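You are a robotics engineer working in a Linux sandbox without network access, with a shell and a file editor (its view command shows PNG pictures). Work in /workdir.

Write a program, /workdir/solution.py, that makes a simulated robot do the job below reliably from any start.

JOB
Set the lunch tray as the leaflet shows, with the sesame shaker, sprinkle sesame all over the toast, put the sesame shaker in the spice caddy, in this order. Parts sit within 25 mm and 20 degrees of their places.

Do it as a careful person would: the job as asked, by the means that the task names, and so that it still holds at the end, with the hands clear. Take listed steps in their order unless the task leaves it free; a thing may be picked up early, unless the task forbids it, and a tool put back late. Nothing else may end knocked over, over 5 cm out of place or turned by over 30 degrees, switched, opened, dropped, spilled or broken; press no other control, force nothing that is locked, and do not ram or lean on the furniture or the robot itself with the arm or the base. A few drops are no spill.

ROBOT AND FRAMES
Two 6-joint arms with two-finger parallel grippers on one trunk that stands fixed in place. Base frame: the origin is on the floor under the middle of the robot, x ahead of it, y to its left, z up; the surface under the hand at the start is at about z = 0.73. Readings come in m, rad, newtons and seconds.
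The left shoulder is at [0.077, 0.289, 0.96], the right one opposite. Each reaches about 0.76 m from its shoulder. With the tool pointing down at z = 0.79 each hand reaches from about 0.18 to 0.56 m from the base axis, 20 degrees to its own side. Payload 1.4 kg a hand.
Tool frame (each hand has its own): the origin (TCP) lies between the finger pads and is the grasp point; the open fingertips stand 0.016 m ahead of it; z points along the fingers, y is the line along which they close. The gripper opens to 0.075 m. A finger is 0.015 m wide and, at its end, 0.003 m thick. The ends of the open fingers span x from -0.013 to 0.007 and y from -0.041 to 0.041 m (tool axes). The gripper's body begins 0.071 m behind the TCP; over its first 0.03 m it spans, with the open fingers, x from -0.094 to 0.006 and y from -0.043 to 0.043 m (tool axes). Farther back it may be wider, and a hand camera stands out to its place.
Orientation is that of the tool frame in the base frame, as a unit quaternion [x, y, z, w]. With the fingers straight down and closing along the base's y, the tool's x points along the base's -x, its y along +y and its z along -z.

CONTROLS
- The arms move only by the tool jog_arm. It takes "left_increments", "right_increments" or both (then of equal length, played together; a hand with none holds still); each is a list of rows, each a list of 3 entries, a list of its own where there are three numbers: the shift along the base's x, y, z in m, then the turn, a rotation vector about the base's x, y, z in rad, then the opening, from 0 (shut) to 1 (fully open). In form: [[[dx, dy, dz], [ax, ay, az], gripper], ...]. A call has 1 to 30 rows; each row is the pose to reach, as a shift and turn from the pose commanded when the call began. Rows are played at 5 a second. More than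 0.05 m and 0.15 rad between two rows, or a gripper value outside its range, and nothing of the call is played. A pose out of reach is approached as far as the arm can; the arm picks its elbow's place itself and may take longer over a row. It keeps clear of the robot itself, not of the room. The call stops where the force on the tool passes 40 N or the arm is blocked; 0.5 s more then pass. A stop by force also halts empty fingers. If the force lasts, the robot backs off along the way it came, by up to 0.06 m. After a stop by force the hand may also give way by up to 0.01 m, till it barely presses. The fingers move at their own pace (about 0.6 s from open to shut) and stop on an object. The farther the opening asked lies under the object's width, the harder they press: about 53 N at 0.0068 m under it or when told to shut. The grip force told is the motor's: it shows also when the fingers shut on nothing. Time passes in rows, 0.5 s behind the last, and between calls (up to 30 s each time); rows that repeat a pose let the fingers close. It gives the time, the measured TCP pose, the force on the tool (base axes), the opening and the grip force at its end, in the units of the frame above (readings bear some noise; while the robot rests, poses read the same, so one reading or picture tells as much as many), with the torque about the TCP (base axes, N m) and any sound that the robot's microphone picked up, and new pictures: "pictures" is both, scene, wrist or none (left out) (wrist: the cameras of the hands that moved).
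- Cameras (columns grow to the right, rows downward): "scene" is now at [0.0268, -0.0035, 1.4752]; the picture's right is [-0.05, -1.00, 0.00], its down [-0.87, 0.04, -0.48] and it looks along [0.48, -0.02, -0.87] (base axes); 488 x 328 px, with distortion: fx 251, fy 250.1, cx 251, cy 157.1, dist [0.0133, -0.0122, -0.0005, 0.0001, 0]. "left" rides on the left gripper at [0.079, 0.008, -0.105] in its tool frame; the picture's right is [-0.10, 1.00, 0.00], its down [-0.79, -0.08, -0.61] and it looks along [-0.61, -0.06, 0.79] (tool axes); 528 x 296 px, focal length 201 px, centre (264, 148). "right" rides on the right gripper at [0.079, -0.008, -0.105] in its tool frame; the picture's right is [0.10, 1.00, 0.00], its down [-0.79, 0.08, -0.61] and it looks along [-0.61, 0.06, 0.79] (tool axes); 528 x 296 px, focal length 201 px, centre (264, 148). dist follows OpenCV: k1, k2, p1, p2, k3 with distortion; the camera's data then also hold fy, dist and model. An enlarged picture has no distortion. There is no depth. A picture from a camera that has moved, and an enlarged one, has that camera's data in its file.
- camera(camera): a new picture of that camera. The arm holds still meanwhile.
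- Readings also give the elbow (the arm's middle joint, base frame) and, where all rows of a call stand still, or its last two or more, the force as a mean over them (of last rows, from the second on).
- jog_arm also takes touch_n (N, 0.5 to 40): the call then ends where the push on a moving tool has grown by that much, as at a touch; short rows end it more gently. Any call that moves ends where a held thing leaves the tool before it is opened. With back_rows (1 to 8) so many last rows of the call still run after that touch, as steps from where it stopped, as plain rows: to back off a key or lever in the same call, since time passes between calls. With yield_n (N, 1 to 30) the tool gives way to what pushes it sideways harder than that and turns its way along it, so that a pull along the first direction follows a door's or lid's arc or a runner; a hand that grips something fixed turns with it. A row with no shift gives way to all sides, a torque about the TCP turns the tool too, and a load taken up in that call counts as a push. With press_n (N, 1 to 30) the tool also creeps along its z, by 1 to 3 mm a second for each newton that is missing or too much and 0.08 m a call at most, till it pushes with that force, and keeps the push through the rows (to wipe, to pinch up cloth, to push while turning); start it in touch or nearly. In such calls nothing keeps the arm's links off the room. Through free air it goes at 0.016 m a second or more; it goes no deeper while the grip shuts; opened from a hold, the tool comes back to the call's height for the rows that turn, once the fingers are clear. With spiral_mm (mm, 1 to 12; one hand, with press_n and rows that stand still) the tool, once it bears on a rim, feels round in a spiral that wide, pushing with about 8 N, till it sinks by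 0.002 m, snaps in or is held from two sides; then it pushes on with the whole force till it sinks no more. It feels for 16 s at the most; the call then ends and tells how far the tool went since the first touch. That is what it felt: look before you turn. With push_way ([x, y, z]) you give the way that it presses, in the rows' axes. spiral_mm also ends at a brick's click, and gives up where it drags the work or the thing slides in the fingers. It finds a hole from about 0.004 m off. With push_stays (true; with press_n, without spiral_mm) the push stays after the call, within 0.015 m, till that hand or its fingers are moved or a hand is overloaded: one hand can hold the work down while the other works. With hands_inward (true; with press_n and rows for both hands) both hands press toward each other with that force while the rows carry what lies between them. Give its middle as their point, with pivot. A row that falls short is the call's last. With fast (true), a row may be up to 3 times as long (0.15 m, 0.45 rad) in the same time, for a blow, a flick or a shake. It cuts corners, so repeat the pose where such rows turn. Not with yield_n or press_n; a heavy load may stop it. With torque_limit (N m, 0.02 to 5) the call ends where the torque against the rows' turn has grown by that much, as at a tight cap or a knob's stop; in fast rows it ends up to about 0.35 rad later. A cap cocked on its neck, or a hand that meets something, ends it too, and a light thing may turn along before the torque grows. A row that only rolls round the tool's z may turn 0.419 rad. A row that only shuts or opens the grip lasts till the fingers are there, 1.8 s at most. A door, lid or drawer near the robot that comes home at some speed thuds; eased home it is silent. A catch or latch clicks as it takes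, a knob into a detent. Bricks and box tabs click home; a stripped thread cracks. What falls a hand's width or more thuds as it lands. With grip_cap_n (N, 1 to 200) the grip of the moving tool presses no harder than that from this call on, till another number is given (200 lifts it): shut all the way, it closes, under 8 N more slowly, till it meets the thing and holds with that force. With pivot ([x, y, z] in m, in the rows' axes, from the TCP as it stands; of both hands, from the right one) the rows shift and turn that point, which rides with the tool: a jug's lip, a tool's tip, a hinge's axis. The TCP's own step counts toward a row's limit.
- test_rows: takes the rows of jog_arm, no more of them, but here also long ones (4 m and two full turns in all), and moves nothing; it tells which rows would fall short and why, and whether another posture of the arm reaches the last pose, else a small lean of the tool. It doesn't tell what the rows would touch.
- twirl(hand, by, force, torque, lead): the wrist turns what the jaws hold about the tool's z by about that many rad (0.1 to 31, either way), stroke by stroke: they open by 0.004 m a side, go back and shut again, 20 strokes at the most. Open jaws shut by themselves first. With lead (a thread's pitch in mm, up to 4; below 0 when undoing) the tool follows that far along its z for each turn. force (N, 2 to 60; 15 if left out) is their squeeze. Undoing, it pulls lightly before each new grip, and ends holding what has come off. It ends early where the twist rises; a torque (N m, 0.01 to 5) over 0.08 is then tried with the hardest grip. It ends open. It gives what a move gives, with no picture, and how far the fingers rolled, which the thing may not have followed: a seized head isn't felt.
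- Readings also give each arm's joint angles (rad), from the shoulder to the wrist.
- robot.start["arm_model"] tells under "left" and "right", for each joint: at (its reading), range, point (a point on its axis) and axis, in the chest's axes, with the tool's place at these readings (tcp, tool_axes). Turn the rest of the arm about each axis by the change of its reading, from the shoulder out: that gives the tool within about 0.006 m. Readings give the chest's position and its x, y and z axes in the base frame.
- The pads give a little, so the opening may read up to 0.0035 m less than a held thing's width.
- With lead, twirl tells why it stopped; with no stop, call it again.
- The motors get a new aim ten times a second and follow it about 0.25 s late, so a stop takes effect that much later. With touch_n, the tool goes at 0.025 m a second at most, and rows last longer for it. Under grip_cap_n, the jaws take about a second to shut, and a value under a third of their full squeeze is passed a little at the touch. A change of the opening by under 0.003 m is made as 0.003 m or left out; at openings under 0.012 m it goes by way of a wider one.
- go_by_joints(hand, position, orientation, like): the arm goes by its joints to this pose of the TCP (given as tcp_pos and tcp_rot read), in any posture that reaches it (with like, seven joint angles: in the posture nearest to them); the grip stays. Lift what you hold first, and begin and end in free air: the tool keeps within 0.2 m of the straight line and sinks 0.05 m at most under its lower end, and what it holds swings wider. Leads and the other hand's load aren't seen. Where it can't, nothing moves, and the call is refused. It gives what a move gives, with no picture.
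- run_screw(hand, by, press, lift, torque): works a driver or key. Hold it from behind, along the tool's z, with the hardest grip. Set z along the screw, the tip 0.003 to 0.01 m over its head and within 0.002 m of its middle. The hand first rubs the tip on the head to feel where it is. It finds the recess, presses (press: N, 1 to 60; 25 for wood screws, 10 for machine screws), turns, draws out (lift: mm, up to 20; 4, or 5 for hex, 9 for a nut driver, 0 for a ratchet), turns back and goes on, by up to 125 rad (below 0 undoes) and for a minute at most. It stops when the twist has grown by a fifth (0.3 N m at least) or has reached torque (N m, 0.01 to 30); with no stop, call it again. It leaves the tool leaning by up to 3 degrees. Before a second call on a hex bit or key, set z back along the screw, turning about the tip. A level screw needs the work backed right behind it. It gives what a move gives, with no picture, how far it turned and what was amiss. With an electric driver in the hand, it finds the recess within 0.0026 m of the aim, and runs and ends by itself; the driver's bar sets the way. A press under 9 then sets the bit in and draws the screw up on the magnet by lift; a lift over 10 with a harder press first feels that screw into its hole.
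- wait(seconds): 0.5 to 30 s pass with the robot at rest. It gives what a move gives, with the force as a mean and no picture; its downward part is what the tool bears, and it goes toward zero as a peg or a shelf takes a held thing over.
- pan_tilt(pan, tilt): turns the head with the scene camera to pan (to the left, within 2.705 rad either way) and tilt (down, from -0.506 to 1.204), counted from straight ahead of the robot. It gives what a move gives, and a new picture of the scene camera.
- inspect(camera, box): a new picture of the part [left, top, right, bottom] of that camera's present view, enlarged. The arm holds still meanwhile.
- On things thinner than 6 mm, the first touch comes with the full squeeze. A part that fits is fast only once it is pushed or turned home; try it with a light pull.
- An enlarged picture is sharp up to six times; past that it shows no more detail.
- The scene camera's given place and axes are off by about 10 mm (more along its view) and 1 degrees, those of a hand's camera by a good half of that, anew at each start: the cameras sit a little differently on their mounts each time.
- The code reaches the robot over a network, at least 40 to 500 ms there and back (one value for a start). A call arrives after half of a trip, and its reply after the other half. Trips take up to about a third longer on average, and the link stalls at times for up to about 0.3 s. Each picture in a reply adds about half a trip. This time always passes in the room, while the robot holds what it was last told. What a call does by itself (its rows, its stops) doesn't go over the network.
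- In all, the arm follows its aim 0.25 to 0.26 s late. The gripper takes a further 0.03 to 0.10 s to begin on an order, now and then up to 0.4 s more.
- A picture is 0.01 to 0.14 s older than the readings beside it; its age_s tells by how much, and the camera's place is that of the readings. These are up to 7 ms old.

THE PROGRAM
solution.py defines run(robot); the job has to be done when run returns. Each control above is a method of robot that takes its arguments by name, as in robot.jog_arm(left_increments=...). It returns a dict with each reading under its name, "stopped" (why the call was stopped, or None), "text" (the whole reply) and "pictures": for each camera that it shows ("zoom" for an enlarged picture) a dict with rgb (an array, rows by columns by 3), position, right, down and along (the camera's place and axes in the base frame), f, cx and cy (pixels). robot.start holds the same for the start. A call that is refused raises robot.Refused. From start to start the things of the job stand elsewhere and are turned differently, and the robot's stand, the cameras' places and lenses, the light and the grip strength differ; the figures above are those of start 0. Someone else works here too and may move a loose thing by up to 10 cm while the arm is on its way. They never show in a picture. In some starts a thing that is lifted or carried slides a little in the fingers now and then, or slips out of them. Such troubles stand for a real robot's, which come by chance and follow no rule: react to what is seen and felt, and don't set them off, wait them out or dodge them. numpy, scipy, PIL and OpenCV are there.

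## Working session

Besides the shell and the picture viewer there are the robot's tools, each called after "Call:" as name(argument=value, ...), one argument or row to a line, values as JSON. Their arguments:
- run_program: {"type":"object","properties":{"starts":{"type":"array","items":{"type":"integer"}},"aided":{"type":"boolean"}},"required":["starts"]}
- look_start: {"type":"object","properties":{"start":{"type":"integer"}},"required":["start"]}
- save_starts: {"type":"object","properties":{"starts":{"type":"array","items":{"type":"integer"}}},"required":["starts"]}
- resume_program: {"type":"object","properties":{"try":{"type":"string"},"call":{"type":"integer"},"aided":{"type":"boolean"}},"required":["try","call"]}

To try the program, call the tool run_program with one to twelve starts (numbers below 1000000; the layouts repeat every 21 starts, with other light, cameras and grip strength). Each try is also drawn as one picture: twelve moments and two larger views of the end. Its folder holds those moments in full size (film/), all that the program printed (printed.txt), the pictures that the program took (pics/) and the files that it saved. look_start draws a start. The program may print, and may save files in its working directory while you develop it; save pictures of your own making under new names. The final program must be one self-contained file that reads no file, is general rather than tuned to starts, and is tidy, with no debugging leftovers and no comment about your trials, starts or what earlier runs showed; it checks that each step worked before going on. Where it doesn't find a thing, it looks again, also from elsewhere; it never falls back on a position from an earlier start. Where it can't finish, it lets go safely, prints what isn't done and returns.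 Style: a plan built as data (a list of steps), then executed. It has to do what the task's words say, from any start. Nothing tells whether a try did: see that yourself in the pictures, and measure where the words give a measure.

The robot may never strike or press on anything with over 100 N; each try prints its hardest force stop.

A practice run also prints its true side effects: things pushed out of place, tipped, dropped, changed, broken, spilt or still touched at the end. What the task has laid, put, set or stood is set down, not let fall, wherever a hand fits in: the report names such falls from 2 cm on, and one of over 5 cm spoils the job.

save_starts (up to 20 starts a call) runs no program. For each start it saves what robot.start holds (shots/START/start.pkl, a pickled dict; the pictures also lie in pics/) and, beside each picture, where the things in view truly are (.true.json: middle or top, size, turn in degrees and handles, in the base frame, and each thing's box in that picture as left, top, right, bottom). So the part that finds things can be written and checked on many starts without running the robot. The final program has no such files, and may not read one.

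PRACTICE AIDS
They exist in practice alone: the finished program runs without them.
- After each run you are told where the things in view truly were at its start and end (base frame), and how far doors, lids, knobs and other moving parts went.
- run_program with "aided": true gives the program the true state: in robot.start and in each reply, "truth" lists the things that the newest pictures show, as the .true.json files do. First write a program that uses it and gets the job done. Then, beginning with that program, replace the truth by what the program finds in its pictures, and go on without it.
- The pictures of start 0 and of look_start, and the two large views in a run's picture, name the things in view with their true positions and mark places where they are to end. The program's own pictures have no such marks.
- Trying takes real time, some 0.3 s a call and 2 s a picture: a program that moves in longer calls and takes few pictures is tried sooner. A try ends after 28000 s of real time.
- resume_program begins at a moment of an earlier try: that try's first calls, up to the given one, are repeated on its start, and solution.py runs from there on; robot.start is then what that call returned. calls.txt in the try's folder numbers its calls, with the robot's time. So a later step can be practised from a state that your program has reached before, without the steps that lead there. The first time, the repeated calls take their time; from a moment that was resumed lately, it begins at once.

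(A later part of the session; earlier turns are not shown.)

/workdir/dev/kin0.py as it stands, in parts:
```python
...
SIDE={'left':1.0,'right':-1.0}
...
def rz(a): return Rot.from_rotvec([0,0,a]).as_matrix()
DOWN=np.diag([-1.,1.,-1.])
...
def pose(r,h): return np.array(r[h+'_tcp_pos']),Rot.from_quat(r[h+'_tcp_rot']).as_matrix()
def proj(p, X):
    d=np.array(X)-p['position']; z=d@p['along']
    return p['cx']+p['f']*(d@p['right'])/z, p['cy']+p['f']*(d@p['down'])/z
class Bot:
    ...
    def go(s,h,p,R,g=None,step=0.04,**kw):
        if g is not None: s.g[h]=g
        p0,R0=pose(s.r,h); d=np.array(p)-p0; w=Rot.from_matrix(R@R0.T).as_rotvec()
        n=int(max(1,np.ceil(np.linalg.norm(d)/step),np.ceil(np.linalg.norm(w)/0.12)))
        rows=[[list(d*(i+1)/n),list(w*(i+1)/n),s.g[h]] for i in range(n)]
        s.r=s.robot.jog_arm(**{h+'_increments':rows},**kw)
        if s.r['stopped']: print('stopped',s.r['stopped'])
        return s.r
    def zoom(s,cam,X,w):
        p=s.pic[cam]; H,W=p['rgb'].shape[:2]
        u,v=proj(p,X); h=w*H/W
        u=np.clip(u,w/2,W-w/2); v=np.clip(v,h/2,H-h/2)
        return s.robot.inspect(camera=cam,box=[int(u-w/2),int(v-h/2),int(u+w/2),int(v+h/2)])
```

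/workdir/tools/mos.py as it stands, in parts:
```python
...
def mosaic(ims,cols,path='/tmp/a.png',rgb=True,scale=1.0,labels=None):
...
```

View /tmp/a.png

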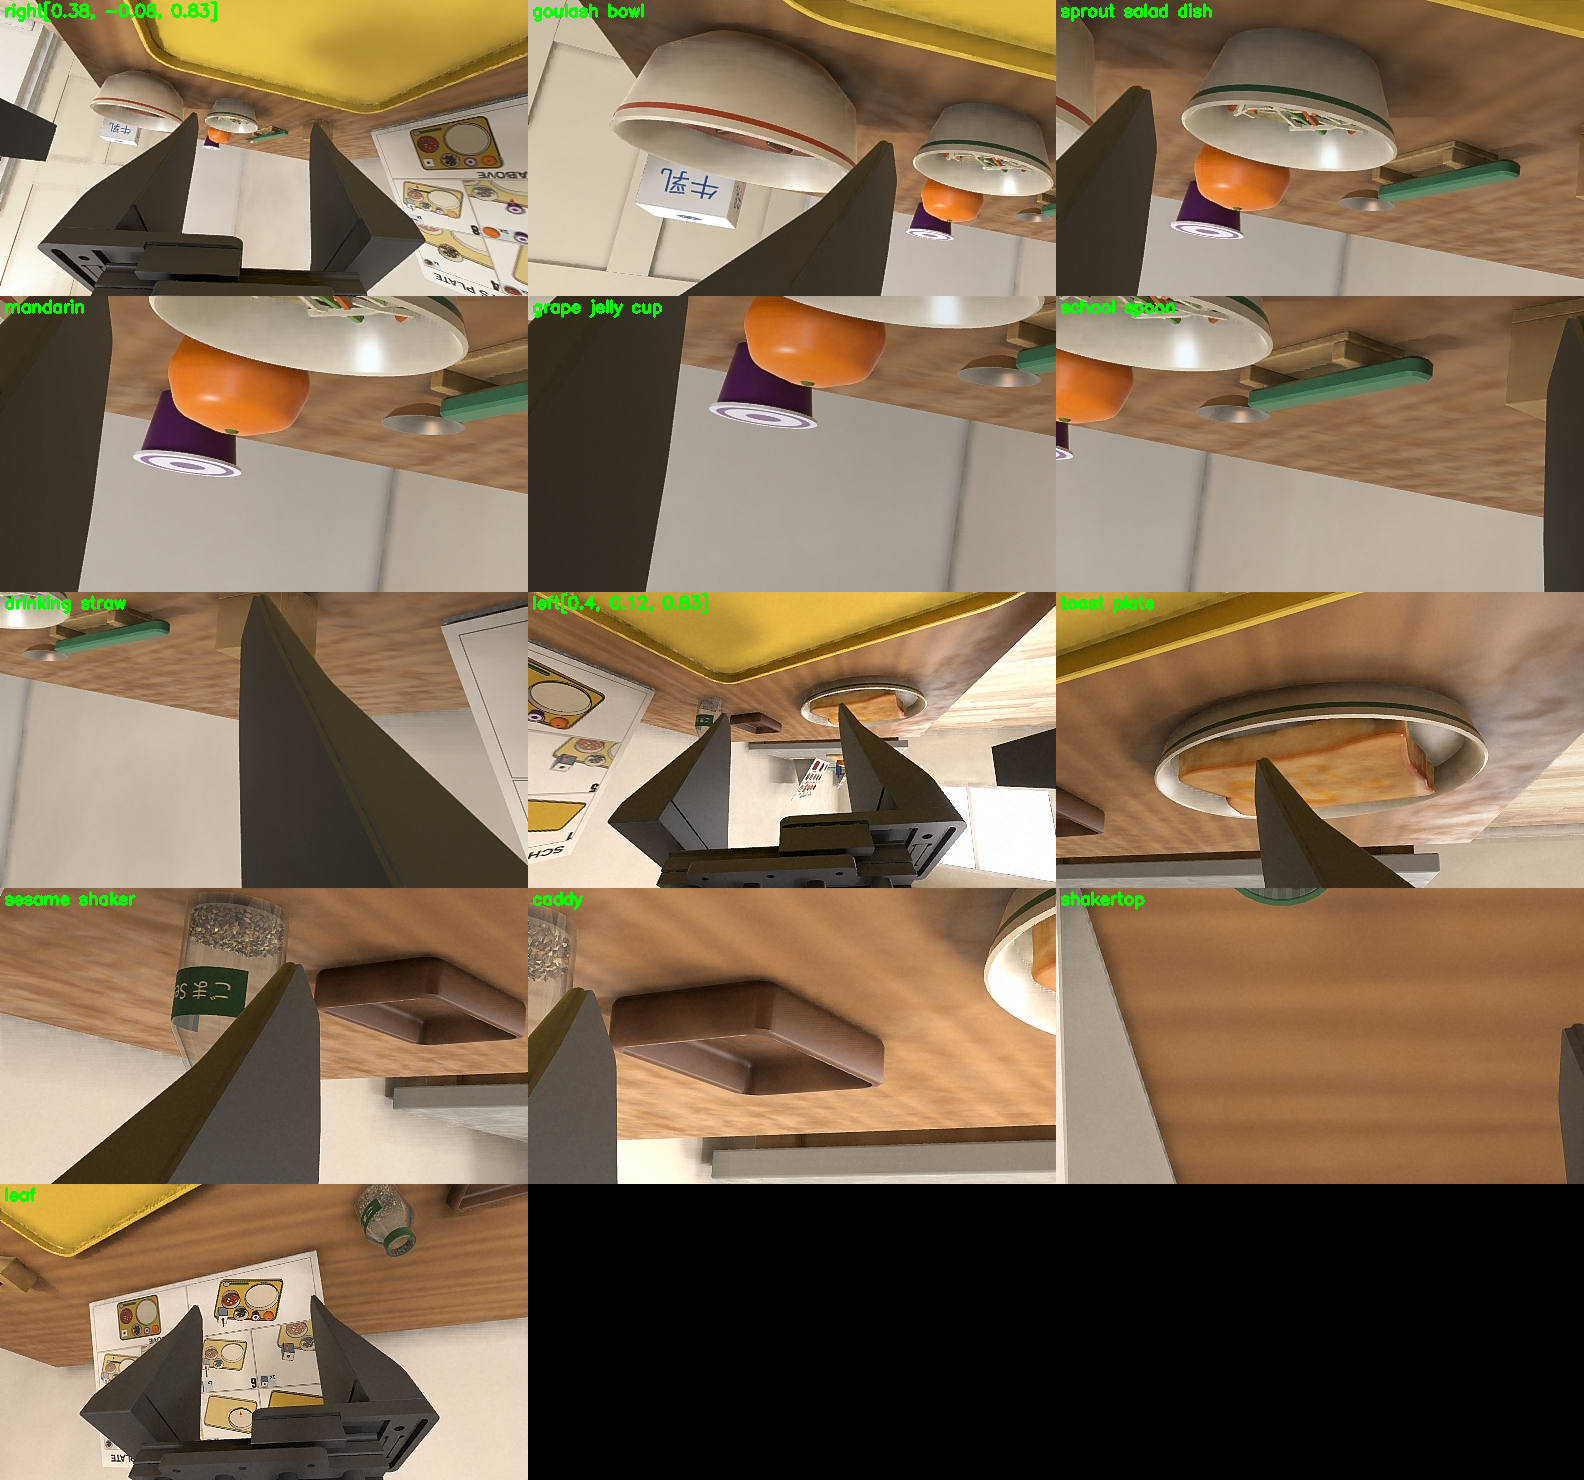

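View /tmp/b.png

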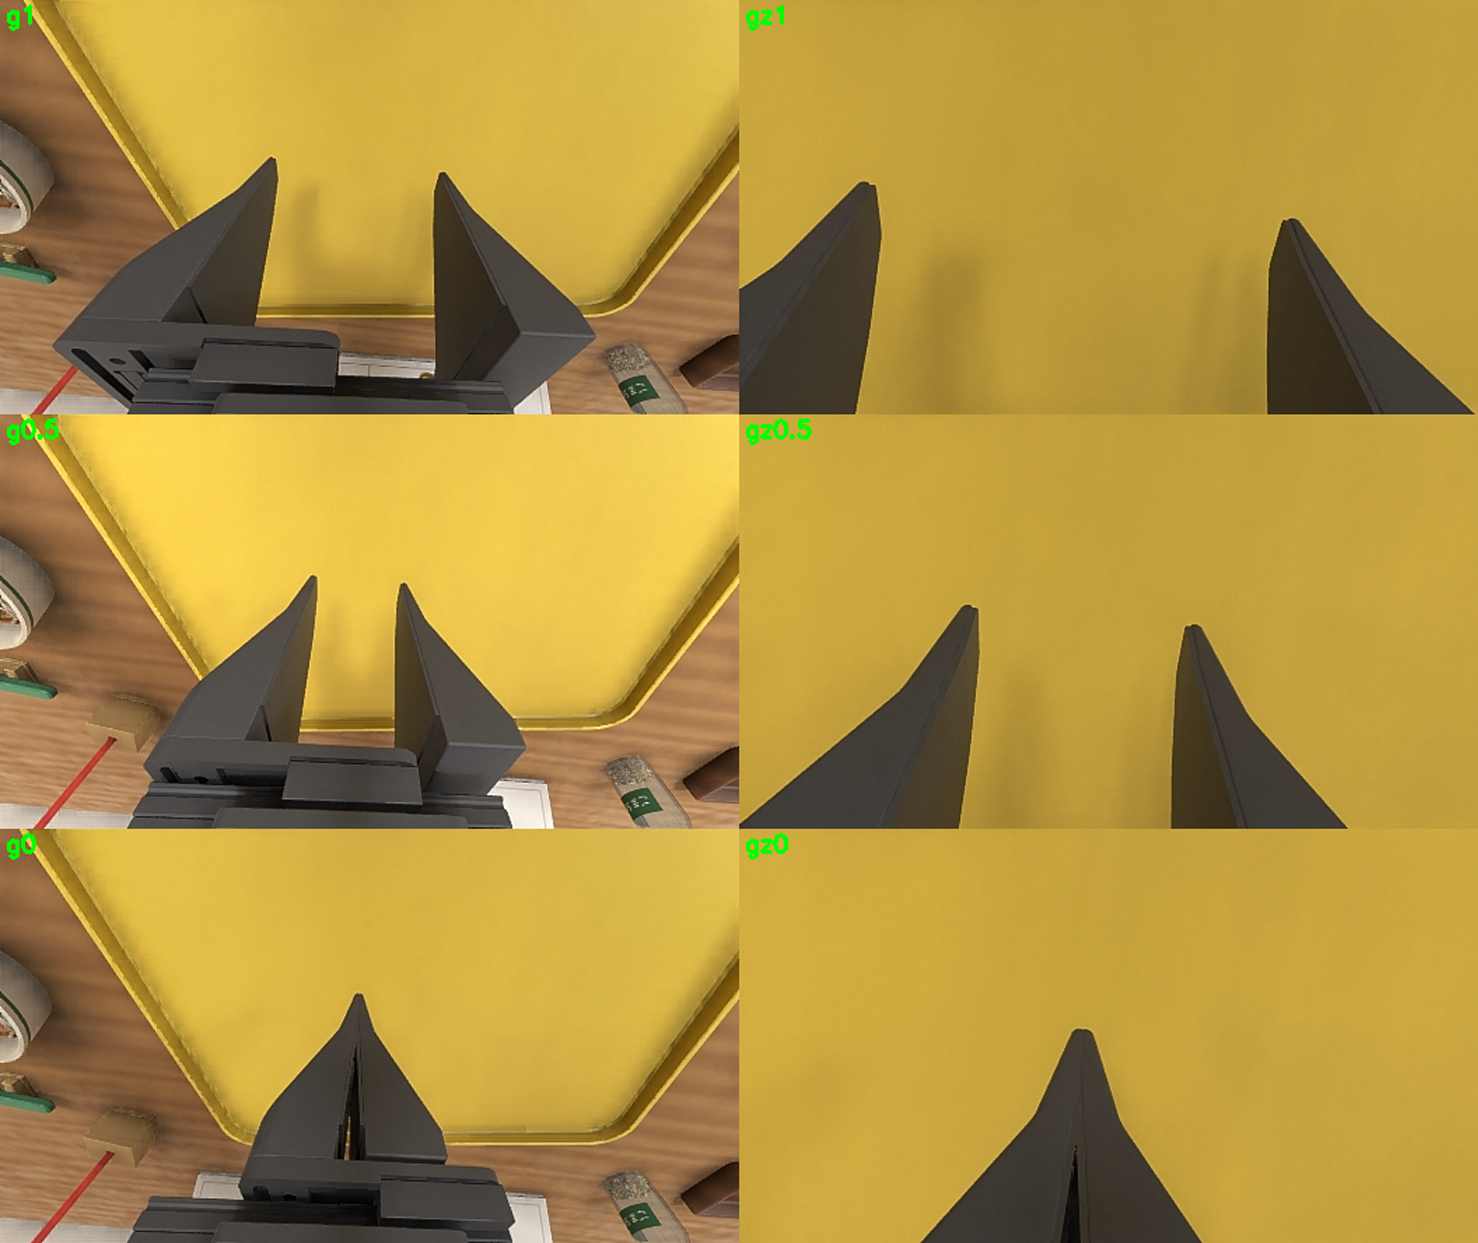

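```bash
cd /workdir; cat >> dev/kin0.py <<'EOF'
LO=np.array([-2.583,-1.536,0.035,-1.536,0.035,-2.059]); HI=np.array([3.019,2.059,3.054,1.536,3.107,2.059])
def ik(hand,p,R):
    s=SIDE[hand]; W=p-R@[0.044,0,0.1665]-[0.06,0.3*s,0.96]
    az=np.arctan2(W[1],W[0]); L=rz(-az)@R
    a=-np.arcsin(L[1,2]); th=np.arctan2(L[0,2],L[2,2])%(2*np.pi); b=np.arctan2(L[1,0],L[1,1])
    r=np.hypot(W[0],W[1])-0.02-0.074*np.sin(th); z=W[2]-0.074*np.cos(th)
    L1,L2=0.264,0.25224; c=(r*r+z*z-L1*L1-L2*L2)/(2*L1*L2)
    if abs(c)>0.95: return None
    e=np.arccos(c); q1=np.arctan2(r,z)-np.arctan2(L2*np.sin(e),L1+L2*np.cos(e)); q3=e+0.2402
    q=np.array([-s*az,q1,q3,th-q1-q3,np.pi/2-s*a,-s*b])
    return q if np.all(q>LO+0.1) and np.all(q<HI-0.1) else None
EOF
cat dev/kin0.py > solution.py; cat >> solution.py <<'EOF'
import zlib
N=7
def run(robot):
    b=Bot(robot); out={'start':robot.start,'tiles':[],'wrist':[],'fing':[]}; b.pic={}
    s=robot.start
    rng=np.random.default_rng(zlib.crc32(s['pictures']['scene']['rgb'].tobytes()))
    park={'left':[0.10,0.62,1.05],'right':[0.10,-0.62,1.05]}
    for h in park: b.go(h,park[h],rz(SIDE[h]*0.8)@DOWN)
    r=robot.pan_tilt(pan=-0.08,tilt=1.0); b.pic.update(r['pictures']); out['full']=r
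    p=b.pic['scene']
    uv=np.array([proj(p,[x,y,0.73]) for x in (0.16,0.92) for y in (-0.70,0.58)])
    lo=np.maximum(uv.min(0),0); hi=np.minimum(uv.max(0),[488,328])
    w=(hi[0]-lo[0])/3; h=max((hi[1]-lo[1])/2,w*328/488); w=h*488/328
    for v in np.linspace(lo[1],hi[1]-h,2):
        for u in np.linspace(lo[0],hi[0]-w,3):
            out['tiles'].append(robot.inspect(camera='scene',box=[int(u),int(v),int(u+w),int(v+h)]))
    T={t['name']:t for z in out['tiles']+[r,s] for t in z['truth']}
    out['T']=T
    c=np.array(T['lunch tray']['centre'])
    X=np.array(T['school lunch leaflet']['centre'])+[-0.05,-0.07,-0.07] if 'school lunch leaflet' in T else [c[0]+0.31,c[1]-0.08,0.79]
    out['leaf']=b.zoom('scene',X,81)
    for h in ('left','right'):
        sd=SIDE[h]
        b.go(h,[0.33,sd*0.3,0.98],DOWN)
        for g in (0,1):
            b.go(h,[c[0]-0.03,c[1]+sd*0.05,0.90],DOWN,g=g)
            r=b.go(h,[c[0]-0.03,c[1]+sd*0.05,0.90],DOWN,g=g,pictures='wrist'); out['wrist'].append((h,r))
            out['fing'].append((h,r,robot.inspect(camera=h,box=[158,60,370,179])))
        k=0
        while k<N:
            p=np.array([rng.uniform(0.25,0.56),sd*rng.uniform(-0.08,0.42),rng.uniform(0.89,0.95)])
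            R=Rot.from_rotvec([rng.normal(0,0.25),rng.normal(-0.05,0.2),0]).as_matrix()@rz(rng.uniform(-1.6,1.6))@DOWN
            p0,R0=pose(b.r,h); w=Rot.from_matrix(R@R0.T).as_rotvec()
            if p[0]>0.48 and sd*p[1]<0.28: continue
            if any(ik(h,p0+(p-p0)*t,Rot.from_rotvec(w*t).as_matrix()@R0) is None for t in np.linspace(0.1,1,10)): continue
            if min((p+R@x)[2] for x in ([0.1,0,-0.1],[-0.094,0.07,-0.07],[-0.094,-0.07,-0.07]))<0.89: continue
            r=b.go(h,p,R,pictures='wrist'); out['wrist'].append((h,r)); k+=1
        b.go(h,[0.33,sd*0.3,0.98],DOWN); b.go(h,park[h],rz(sd*0.8)@DOWN)
    pickle.dump(out,open('survey.pkl','wb'))
EOF
```

```text
(no output)
```

Call:
run_program(
  starts=[0,1,2,3,4,5,6,7,8,9],
  aided=true,
)

```text
start 0: the program ran to its end; ended at 84 s after 42 calls; force stops 0; side effects: none; picture: runs/007_start0/film.png
truly, at the start (base frame, m): lunch tray middle [0.417, -0.001, 0.738], turned -80.0 degrees; toast plate middle [0.366, 0.338, 0.74], turned -78.0 degrees; goulash bowl middle [0.3, -0.295, 0.758], turned -89.0 degrees; sprout salad dish middle [0.428, -0.292, 0.747], turned -99.0 degrees; small milk pack middle [0.253, -0.449, 0.766], turned -90.0 degrees; mandarin middle [0.439, -0.428, 0.75], turned 102.0 degrees; grape jelly cup middle [0.451, -0.569, 0.747], turned -43.0 degrees; school spoon middle [0.532, -0.384, 0.746], turned -102.0 degrees; drinking straw middle [0.583, -0.26, 0.797], turned -108.0 degrees; sesame shaker middle [0.607, 0.265, 0.773], turned 20.0 degrees; honey toast middle [0.367, 0.338, 0.743]; caddy top [0.589, 0.389, 0.735], turned -86.0 degrees; spoon rest middle [0.533, -0.377, 0.736], turned -102.0 degrees
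truly, at the end (base frame, m): lunch tray middle [0.417, -0.001, 0.738], turned -80.0 degrees; toast plate middle [0.366, 0.338, 0.74], turned -78.0 degrees; goulash bowl middle [0.3, -0.295, 0.758], turned -89.0 degrees; sprout salad dish middle [0.428, -0.292, 0.747], turned -99.0 degrees; small milk pack middle [0.253, -0.449, 0.766], turned -90.0 degrees; mandarin middle [0.439, -0.428, 0.75], turned 102.0 degrees; grape jelly cup middle [0.451, -0.569, 0.747], turned -43.0 degrees; school spoon middle [0.532, -0.384, 0.746], turned -102.0 degrees; drinking straw middle [0.583, -0.26, 0.797], turned -108.0 degrees; sesame shaker middle [0.607, 0.265, 0.773], turned 20.0 degrees; honey toast middle [0.367, 0.338, 0.743]; caddy top [0.589, 0.389, 0.735], turned -86.0 degrees

start 1: the program ran to its end; ended at 68 s after 42 calls; force stops 0; side effects: none; picture: runs/007_start1/film.png
truly, at the start (base frame, m): lunch tray middle [0.356, 0.016, 0.738], turned 91.0 degrees; toast plate middle [0.295, 0.332, 0.74], turned -84.0 degrees; goulash bowl middle [0.277, -0.272, 0.758], turned 10.0 degrees; sprout salad dish middle [0.424, -0.232, 0.747], turned -94.0 degrees; small milk pack middle [0.283, -0.538, 0.766], turned -42.0 degrees; mandarin middle [0.266, -0.457, 0.75], turned 178.0 degrees; grape jelly cup middle [0.625, -0.389, 0.747], turned 27.0 degrees; school spoon middle [0.463, -0.371, 0.746], turned -95.0 degrees; drinking straw middle [0.603, -0.226, 0.797], turned -68.0 degrees; sesame shaker middle [0.517, 0.245, 0.773], turned -145.0 degrees; honey toast middle [0.296, 0.332, 0.743]; caddy top [0.478, 0.384, 0.735], turned -67.0 degrees; spice caddy middle [0.478, 0.384, 0.741], turned -67.0 degrees; spoon rest middle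 [0.463, -0.364, 0.736], turned -95.0 degrees; school lunch leaflet middle [0.71, 0.065, 0.863], turned -81.0 degrees; straw holder middle [0.603, -0.226, 0.747], turned -68.0 degrees
truly, at the end (base frame, m): lunch tray middle [0.356, 0.016, 0.738], turned 91.0 degrees; toast plate middle [0.295, 0.332, 0.74], turned -84.0 degrees; goulash bowl middle [0.277, -0.272, 0.758], turned 10.0 degrees; sprout salad dish middle [0.424, -0.232, 0.747], turned -94.0 degrees; small milk pack middle [0.283, -0.538, 0.766], turned -42.0 degrees; mandarin middle [0.266, -0.457, 0.75], turned 178.0 degrees; grape jelly cup middle [0.625, -0.389, 0.747], turned 27.0 degrees; school spoon middle [0.463, -0.371, 0.746], turned -95.0 degrees; drinking straw middle [0.603, -0.226, 0.797], turned -68.0 degrees; sesame shaker middle [0.517, 0.245, 0.773], turned -145.0 degrees; honey toast middle [0.296, 0.332, 0.743]; caddy top [0.478, 0.384, 0.735], turned -67.0 degrees

start 2: the program ran to its end; ended at 72 s after 42 calls; force stops 0; side effects: none; picture: runs/007_start2/film.png
truly, at the start (base frame, m): lunch tray middle [0.376, -0.103, 0.738], turned -92.0 degrees; toast plate middle [0.321, 0.273, 0.74], turned -90.0 degrees; goulash bowl middle [0.268, -0.386, 0.758], turned -12.0 degrees; sprout salad dish middle [0.404, -0.391, 0.747], turned -92.0 degrees; small milk pack middle [0.406, -0.497, 0.766], turned -64.0 degrees; mandarin middle [0.375, -0.59, 0.75], turned -21.0 degrees; grape jelly cup middle [0.59, -0.416, 0.747], turned 43.0 degrees; school spoon middle [0.503, -0.443, 0.746], turned -100.0 degrees; drinking straw middle [0.579, -0.337, 0.797], turned -78.0 degrees; sesame shaker middle [0.527, 0.173, 0.773], turned 4.0 degrees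; honey toast middle [0.321, 0.273, 0.743]; caddy top [0.538, 0.283, 0.735], turned -99.0 degrees; spoon rest middle [0.504, -0.435, 0.736], turned -100.0 degrees; straw holder middle [0.579, -0.337, 0.747], turned -78.0 degrees; spice caddy middle [0.538, 0.283, 0.741], turned -99.0 degrees
truly, at the end (base frame, m): lunch tray middle [0.376, -0.103, 0.738], turned -92.0 degrees; toast plate middle [0.321, 0.273, 0.74], turned -90.0 degrees; goulash bowl middle [0.268, -0.386, 0.758], turned -12.0 degrees; sprout salad dish middle [0.404, -0.391, 0.747], turned -92.0 degrees; small milk pack middle [0.406, -0.497, 0.766], turned -64.0 degrees; mandarin middle [0.375, -0.59, 0.75], turned -21.0 degrees; grape jelly cup middle [0.59, -0.416, 0.747], turned 43.0 degrees; school spoon middle [0.503, -0.443, 0.746], turned -100.0 degrees; drinking straw middle [0.579, -0.337, 0.797], turned -78.0 degrees; sesame shaker middle [0.527, 0.173, 0.773], turned 4.0 degrees; honey toast middle [0.321, 0.273, 0.743]; caddy top [0.538, 0.283, 0.735], turned -99.0 degrees

start 3: the program ran to its end; ended at 88 s after 42 calls; force stops 0; side effects: none; picture: runs/007_start3/film.png
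truly, at the start (base frame, m): lunch tray middle [0.423, 0.075, 0.738], turned -5.0 degrees; toast plate middle [0.352, 0.397, 0.74], turned -77.0 degrees; goulash bowl middle [0.309, -0.256, 0.758], turned -57.0 degrees; sprout salad dish middle [0.478, -0.189, 0.747], turned -101.0 degrees; small milk pack middle [0.619, -0.283, 0.766], turned -35.0 degrees; mandarin middle [0.467, -0.295, 0.75], turned 15.0 degrees; grape jelly cup middle [0.491, -0.495, 0.747], turned -176.0 degrees; school spoon middle [0.543, -0.364, 0.746], turned -89.0 degrees; drinking straw middle [0.575, -0.201, 0.797], turned -86.0 degrees; sesame shaker middle [0.528, 0.283, 0.773], turned -30.0 degrees; honey toast middle [0.352, 0.396, 0.743]; caddy top [0.586, 0.422, 0.735], turned -84.0 degrees; spoon rest middle [0.543, -0.356, 0.736], turned -89.0 degrees
truly, at the end (base frame, m): lunch tray middle [0.423, 0.075, 0.738], turned -5.0 degrees; toast plate middle [0.352, 0.397, 0.74], turned -77.0 degrees; goulash bowl middle [0.309, -0.256, 0.758], turned -57.0 degrees; sprout salad dish middle [0.478, -0.189, 0.747], turned -101.0 degrees; small milk pack middle [0.619, -0.283, 0.766], turned -35.0 degrees; mandarin middle [0.467, -0.295, 0.75], turned 15.0 degrees; grape jelly cup middle [0.491, -0.495, 0.747], turned -176.0 degrees; school spoon middle [0.543, -0.364, 0.746], turned -89.0 degrees; drinking straw middle [0.575, -0.201, 0.797], turned -86.0 degrees; sesame shaker middle [0.528, 0.283, 0.773], turned -30.0 degrees; honey toast middle [0.352, 0.396, 0.743]; caddy top [0.586, 0.422, 0.735], turned -84.0 degrees

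start 4: the program ran to its end; ended at 69 s after 42 calls; force stops 0; side effects: none; picture: runs/007_start4/film.png
truly, at the start (base frame, m): lunch tray middle [0.389, -0.055, 0.738], turned -88.0 degrees; toast plate middle [0.355, 0.279, 0.74], turned -99.0 degrees; goulash bowl middle [0.324, -0.332, 0.758], turned -69.0 degrees; sprout salad dish middle [0.461, -0.328, 0.747], turned -88.0 degrees; small milk pack middle [0.447, -0.452, 0.766], turned 172.0 degrees; mandarin middle [0.352, -0.597, 0.75], turned 27.0 degrees; grape jelly cup middle [0.609, -0.509, 0.747], turned -65.0 degrees; school spoon middle [0.528, -0.474, 0.746], turned -100.0 degrees; drinking straw middle [0.546, -0.314, 0.797], turned -84.0 degrees; sesame shaker middle [0.599, 0.219, 0.773], turned 116.0 degrees; honey toast middle [0.356, 0.279, 0.743]; caddy top [0.605, 0.329, 0.735], turned -66.0 degrees; spoon rest middle [0.529, -0.466, 0.736], turned -100.0 degrees; straw holder middle [0.545, -0.314, 0.747], turned -84.0 degrees
truly, at the end (base frame, m): lunch tray middle [0.389, -0.055, 0.738], turned -88.0 degrees; toast plate middle [0.355, 0.279, 0.74], turned -99.0 degrees; goulash bowl middle [0.324, -0.332, 0.758], turned -69.0 degrees; sprout salad dish middle [0.461, -0.328, 0.747], turned -88.0 degrees; small milk pack middle [0.447, -0.452, 0.766], turned 172.0 degrees; mandarin middle [0.352, -0.597, 0.75], turned 27.0 degrees; grape jelly cup middle [0.609, -0.509, 0.747], turned -65.0 degrees; school spoon middle [0.528, -0.474, 0.746], turned -100.0 degrees; drinking straw middle [0.546, -0.314, 0.797], turned -84.0 degrees; sesame shaker middle [0.599, 0.219, 0.773], turned 116.0 degrees; honey toast middle [0.356, 0.279, 0.743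]; caddy top [0.605, 0.329, 0.735], turned -66.0 degrees

start 5: the program ran to its end; ended at 74 s after 42 calls; force stops 0; side effects: none; picture: runs/007_start5/film.png
truly, at the start (base frame, m): lunch tray middle [0.289, 0.044, 0.738], turned -89.0 degrees; toast plate middle [0.257, 0.406, 0.74], turned -82.0 degrees; goulash bowl middle [0.229, -0.494, 0.758], turned 50.0 degrees; sprout salad dish middle [0.348, -0.239, 0.747], turned -93.0 degrees; small milk pack middle [0.34, -0.366, 0.766], turned -95.0 degrees; mandarin middle [0.237, -0.237, 0.75], turned 108.0 degrees; grape jelly cup middle [0.607, -0.288, 0.747], turned -149.0 degrees; school spoon middle [0.47, -0.318, 0.746], turned -97.0 degrees; drinking straw middle [0.5, -0.074, 0.797], turned -80.0 degrees; sesame shaker middle [0.518, 0.268, 0.773], turned -99.0 degrees; honey toast middle [0.257, 0.405, 0.743]; caddy top [0.448, 0.423, 0.735], turned -123.0 degrees; spoon rest middle [0.471, -0.311, 0.736], turned -97.0 degrees; straw holder middle [0.499, -0.074, 0.747], turned -80.0 degrees
truly, at the end (base frame, m): lunch tray middle [0.289, 0.044, 0.738], turned -89.0 degrees; toast plate middle [0.257, 0.406, 0.74], turned -82.0 degrees; goulash bowl middle [0.229, -0.494, 0.758], turned 50.0 degrees; sprout salad dish middle [0.348, -0.239, 0.747], turned -93.0 degrees; small milk pack middle [0.34, -0.366, 0.766], turned -95.0 degrees; mandarin middle [0.237, -0.237, 0.75], turned 108.0 degrees; grape jelly cup middle [0.607, -0.288, 0.747], turned -149.0 degrees; school spoon middle [0.47, -0.318, 0.746], turned -97.0 degrees; sesame shaker middle [0.518, 0.268, 0.773], turned -99.0 degrees; honey toast middle [0.257, 0.405, 0.743]; caddy top [0.448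, 0.423, 0.735], turned -123.0 degrees; spice caddy middle [0.448, 0.423, 0.741], turned -123.0 degrees

start 6: the program ran to its end; ended at 69 s after 42 calls; force stops 0; side effects: none; picture: runs/007_start6/film.png
truly, at the start (base frame, m): lunch tray middle [0.475, 0.045, 0.738], turned -90.0 degrees; toast plate middle [0.403, 0.38, 0.74], turned -99.0 degrees; goulash bowl middle [0.396, -0.274, 0.758], turned 89.0 degrees; sprout salad dish middle [0.793, -0.199, 0.747], turned 0.0 degrees; small milk pack middle [0.525, -0.205, 0.766], turned -145.0 degrees; mandarin middle [0.473, -0.498, 0.75], turned 37.0 degrees; grape jelly cup middle [0.506, -0.41, 0.747], turned -27.0 degrees; school spoon middle [0.676, -0.273, 0.746], turned -100.0 degrees; drinking straw middle [0.606, -0.209, 0.797], turned -72.0 degrees; sesame shaker middle [0.582, 0.293, 0.773], turned -123.0 degrees; honey toast middle [0.403, 0.379, 0.743]; caddy top [0.668, 0.432, 0.735], turned -93.0 degrees
truly, at the end (base frame, m): lunch tray middle [0.475, 0.045, 0.738], turned -90.0 degrees; toast plate middle [0.403, 0.38, 0.74], turned -99.0 degrees; goulash bowl middle [0.396, -0.274, 0.758], turned 89.0 degrees; sprout salad dish middle [0.793, -0.199, 0.747], turned 0.0 degrees; small milk pack middle [0.525, -0.205, 0.766], turned -145.0 degrees; mandarin middle [0.473, -0.498, 0.75], turned 37.0 degrees; grape jelly cup middle [0.506, -0.41, 0.747], turned -27.0 degrees; school spoon middle [0.676, -0.273, 0.746], turned -100.0 degrees; drinking straw middle [0.606, -0.209, 0.797], turned -72.0 degrees; sesame shaker middle [0.582, 0.293, 0.773], turned -123.0 degrees; honey toast middle [0.403, 0.379, 0.743]; caddy top [0.668, 0.432, 0.735],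 turned -93.0 degrees

start 7: the program ran to its end; ended at 75 s after 42 calls; force stops 0; side effects: none; picture: runs/007_start7/film.png
truly, at the start (base frame, m): lunch tray middle [0.376, 0.003, 0.738], turned -88.0 degrees; toast plate middle [0.294, 0.336, 0.74], turned -88.0 degrees; goulash bowl middle [0.253, -0.275, 0.758], turned -15.0 degrees; sprout salad dish middle [0.67, -0.306, 0.747], turned -99.0 degrees; small milk pack middle [0.612, -0.432, 0.766], turned 90.0 degrees; mandarin middle [0.327, -0.424, 0.75], turned 113.0 degrees; grape jelly cup middle [0.241, -0.476, 0.747], turned 150.0 degrees; school spoon middle [0.446, -0.392, 0.746], turned -122.0 degrees; drinking straw middle [0.419, -0.258, 0.797], turned -61.0 degrees; sesame shaker middle [0.523, 0.277, 0.773], turned 83.0 degrees; honey toast middle [0.294, 0.335, 0.743]; caddy top [0.474, 0.404, 0.735], turned -106.0 degrees; straw holder middle [0.419, -0.258, 0.747], turned -61.0 degrees; spoon rest middle [0.45, -0.385, 0.736], turned -122.0 degrees; spice caddy middle [0.474, 0.404, 0.741], turned -106.0 degrees; school lunch leaflet middle [0.724, 0.024, 0.863], turned -94.0 degrees
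truly, at the end (base frame, m): lunch tray middle [0.376, 0.003, 0.738], turned -88.0 degrees; toast plate middle [0.294, 0.336, 0.74], turned -88.0 degrees; goulash bowl middle [0.253, -0.275, 0.758], turned -15.0 degrees; sprout salad dish middle [0.67, -0.306, 0.747], turned -99.0 degrees; small milk pack middle [0.612, -0.432, 0.766], turned 90.0 degrees; mandarin middle [0.327, -0.424, 0.75], turned 113.0 degrees; grape jelly cup middle [0.241, -0.476, 0.747], turned 150.0 degrees; school spoon middle [0.446, -0.392, 0.746], turned -122.0 degrees; drinking straw middle [0.419, -0.258, 0.797], turned -61.0 degrees; sesame shaker middle [0.523, 0.277, 0.773], turned 83.0 degrees; honey toast middle [0.294, 0.335, 0.743]; caddy top [0.474, 0.404, 0.735], turned -106.0 degrees; spoon rest middle [0.45, -0.385, 0.736], turned -122.0 degrees

start 8: the program ran to its end; ended at 65 s after 42 calls; force stops 0; side effects: none; picture: runs/007_start8/film.png
truly, at the start (base frame, m): lunch tray middle [0.376, -0.029, 0.738], turned -90.0 degrees; toast plate middle [0.374, 0.319, 0.74], turned -90.0 degrees; goulash bowl middle [0.274, -0.315, 0.758], turned 119.0 degrees; sprout salad dish middle [0.443, -0.308, 0.747], turned -70.0 degrees; small milk pack middle [0.317, -0.443, 0.766], turned 17.0 degrees; mandarin middle [0.439, -0.431, 0.75], turned -156.0 degrees; grape jelly cup middle [0.661, -0.493, 0.747], turned 67.0 degrees; school spoon middle [0.546, -0.355, 0.746], turned -95.0 degrees; drinking straw middle [0.653, -0.323, 0.797], turned -56.0 degrees; sesame shaker middle [0.521, 0.218, 0.773], turned -3.0 degrees; honey toast middle [0.374, 0.319, 0.743]; spoon rest middle [0.547, -0.347, 0.736], turned -95.0 degrees
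truly, at the end (base frame, m): lunch tray middle [0.376, -0.029, 0.738], turned -90.0 degrees; toast plate middle [0.374, 0.319, 0.74], turned -90.0 degrees; goulash bowl middle [0.274, -0.315, 0.758], turned 119.0 degrees; sprout salad dish middle [0.443, -0.308, 0.747], turned -70.0 degrees; small milk pack middle [0.317, -0.443, 0.766], turned 17.0 degrees; mandarin middle [0.439, -0.431, 0.75], turned -156.0 degrees; grape jelly cup middle [0.661, -0.493, 0.747], turned 67.0 degrees; school spoon middle [0.546, -0.355, 0.746], turned -95.0 degrees; drinking straw middle [0.653, -0.323, 0.797], turned -56.0 degrees; sesame shaker middle [0.521, 0.218, 0.773], turned -3.0 degrees; honey toast middle [0.374, 0.319, 0.743]; caddy top [0.575, 0.357, 0.735], turned -82.0 degrees

start 9: the program ran to its end; ended at 70 s after 42 calls; force stops 0; side effects: none; picture: runs/007_start9/film.png
truly, at the start (base frame, m): lunch tray middle [0.355, -0.095, 0.738], turned -91.0 degrees; toast plate middle [0.301, 0.212, 0.74], turned -88.0 degrees; goulash bowl middle [0.268, -0.389, 0.758], turned -90.0 degrees; sprout salad dish middle [0.402, -0.372, 0.747], turned -11.0 degrees; small milk pack middle [0.463, -0.634, 0.766], turned -149.0 degrees; mandarin middle [0.317, -0.506, 0.75], turned -51.0 degrees; grape jelly cup middle [0.357, -0.597, 0.747], turned -10.0 degrees; school spoon middle [0.519, -0.406, 0.746], turned -70.0 degrees; drinking straw middle [0.569, -0.215, 0.797], turned -86.0 degrees; sesame shaker middle [0.54, 0.014, 0.773], turned 71.0 degrees; honey toast middle [0.302, 0.211, 0.743]; caddy top [0.487, 0.194, 0.735], turned -71.0 degrees; spice caddy middle [0.487, 0.194, 0.741], turned -71.0 degrees; spoon rest middle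 [0.517, -0.398, 0.736], turned -70.0 degrees; straw holder middle [0.569, -0.215, 0.747], turned -86.0 degrees
truly, at the end (base frame, m): lunch tray middle [0.355, -0.095, 0.738], turned -91.0 degrees; toast plate middle [0.301, 0.212, 0.74], turned -88.0 degrees; goulash bowl middle [0.268, -0.389, 0.758], turned -90.0 degrees; sprout salad dish middle [0.402, -0.372, 0.747], turned -11.0 degrees; small milk pack middle [0.463, -0.634, 0.766], turned -149.0 degrees; mandarin middle [0.317, -0.506, 0.75], turned -51.0 degrees; grape jelly cup middle [0.357, -0.597, 0.747], turned -10.0 degrees; school spoon middle [0.519, -0.406, 0.746], turned -70.0 degrees; drinking straw middle [0.569, -0.215, 0.797], turned -86.0 degrees; sesame shaker middle [0.54, 0.014, 0.773], turned 71.0 degrees; honey toast middle [0.302, 0.211, 0.743]; caddy top [0.487, 0.194, 0.735], turned -71.0 degrees
```

```bash
cd /workdir; python3 -c "
import sys; sys.path[:0]=['dev','tools']
from kin0 import *; from mos import mosaic
O=[pickle.load(open(f'runs/007_start{i}/survey.pkl','rb')) for i in range(10)]
mosaic([o['leaf']['pictures']['zoom']['rgb'] for o in O],4,labels=range(10),scale=0.7)
for o in O: print([ (round(z['pictures']['zoom']['f']),z['pictures']['zoom']['rgb'].shape[:2]) for z in o['tiles']][:3], o['T'].get('school lunch leaflet',{}).get('centre'))
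"
```

```text
[(781, (327, 488)), (781, (327, 488)), (781, (327, 488))] None
[(781, (327, 488)), (781, (327, 488)), (781, (327, 488))] [0.71, 0.065, 0.863]
[(772, (327, 488)), (773, (327, 488)), (773, (327, 488))] None
[(784, (327, 488)), (781, (327, 488)), (784, (327, 488))] None
[(777, (327, 488)), (777, (327, 488)), (777, (327, 488))] None
[(778, (327, 488)), (778, (327, 488)), (779, (327, 488))] None
[(782, (327, 488)), (781, (327, 488)), (779, (327, 488))] None
[(779, (327, 488)), (779, (327, 488)), (779, (327, 488))] [0.724, 0.024, 0.863]
[(776, (327, 488)), (776, (327, 488)), (776, (327, 488))] None
[(776, (327, 488)), (776, (327, 488)), (776, (327, 488))] None
```

View /tmp/a.png

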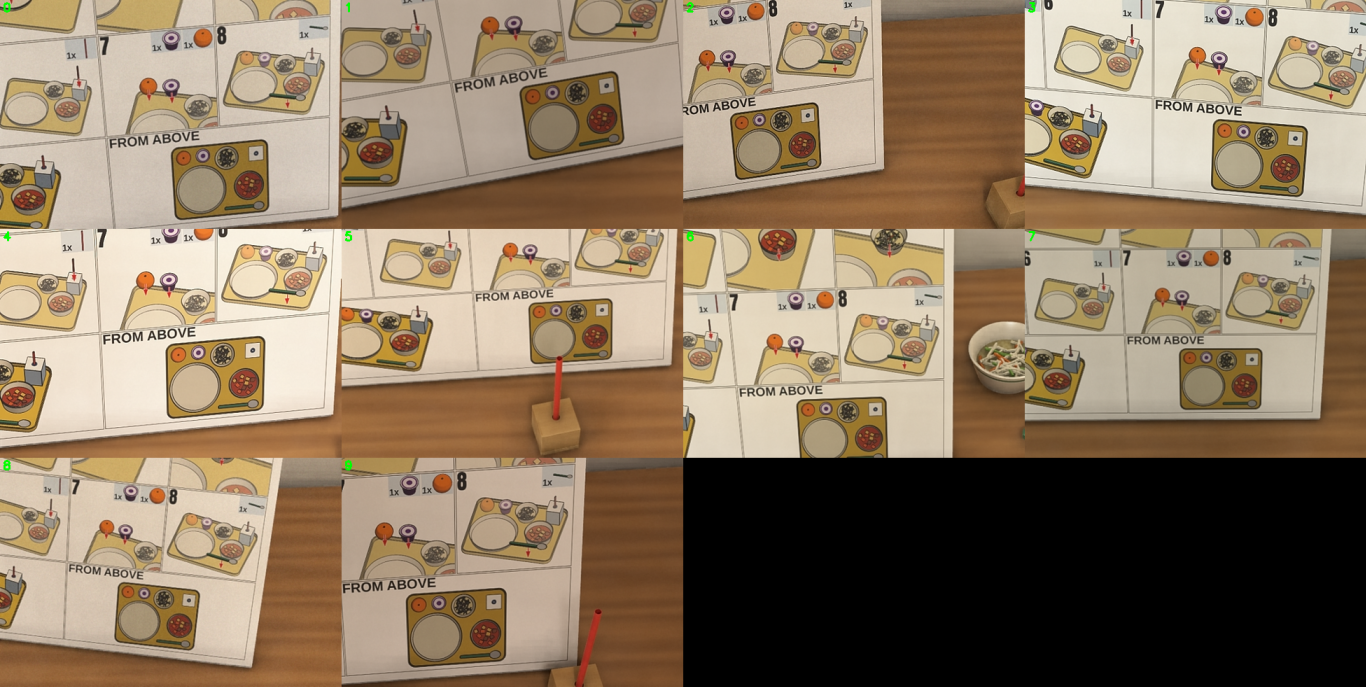

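```bash
cd /workdir; cat > /tmp/lf.py <<'EOF'
import sys; sys.path[:0]=['dev','tools']
from kin0 import *; from mos import mosaic
acc=[]
for i in (0,3,4,9,7,2):
    o=pickle.load(open(f'runs/007_start{i}/survey.pkl','rb'))
    im=o['leaf']['pictures']['zoom']['rgb']; f=im.astype(float)
    white=np.median(f.reshape(-1,3)[f.sum(2).ravel()>np.percentile(f.sum(2),60)],0)
    f=f/white
    m=((f.sum(2)<1.9)).astype(np.uint8)
    m=cv2.morphologyEx(m,cv2.MORPH_CLOSE,np.ones((3,3)))
    cs,_=cv2.findContours(m,cv2.RETR_LIST,cv2.CHAIN_APPROX_NONE)
    cs=[c for c in cs if 8000<cv2.contourArea(c)<20000 and cv2.contourArea(c)>0.9*cv2.contourArea(cv2.convexHull(c)) and c[:,0,1].mean()>170]
    c=max(cs,key=lambda c:f[int(c[:,0,1].mean())-40:int(c[:,0,1].mean())+40,int(c[:,0,0].mean())-40:int(c[:,0,0].mean())+40,2].mean()*-1)[:,0].astype(float)
    ctr=c.mean(0); q=np.array([c[np.argmax((c-ctr)@d)] for d in ([-1,-1],[1,-1],[1,1],[-1,1])])
    L=[]
    for k in range(4):
        a,b=q[k],q[(k+1)%4]; t=(c-a)@(b-a)/((b-a)@(b-a)); n=np.array([-(b-a)[1],(b-a)[0]])/np.linalg.norm(b-a)
        s=c[(t>0.12)&(t<0.88)&(abs((c-a)@n)<8)]
        vx,vy,x,y=cv2.fitLine(s.astype(np.float32),cv2.DIST_HUBER,0,.01,.01).ravel(); L.append(np.cross([x,y,1],[x+vx,y+vy,1]))
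    Q=np.array([np.cross(L[k-1],L[k]) for k in range(4)]); Q=Q[:,:2]/Q[:,2:]
    H=cv2.getPerspectiveTransform(Q.astype(np.float32),np.float32([[-180,-140],[180,-140],[180,140],[-180,140]])*3+np.float32([600,480]))
    acc.append(cv2.warpPerspective(f,H,(1200,960),flags=cv2.INTER_CUBIC))
a=(np.clip(np.median(acc,0),0,1)*255).astype(np.uint8)
for x in range(0,1200,60): cv2.line(a,(x,0),(x,12),(255,0,0),1); cv2.putText(a,str((x-600)//3),(x-10,26),0,.4,(255,0,0))
for y in range(0,960,60): cv2.line(a,(0,y),(12,y),(255,0,0),1); cv2.putText(a,str((480-y)//3),(14,y+4),0,.4,(255,0,0))
for (x,y,r) in [(-75,-35,94),(108,-28,56),(25,84,44),(-135,95,27),(-62,97,26)]:
    cv2.circle(a,(int(600+3*x),int(480-3*y)),3*r,(0,255,255),1)
cv2.imwrite('/tmp/a.png',a[:,:,::-1])
EOF
python3 /tmp/lf.py
```

```text
(no output)
```

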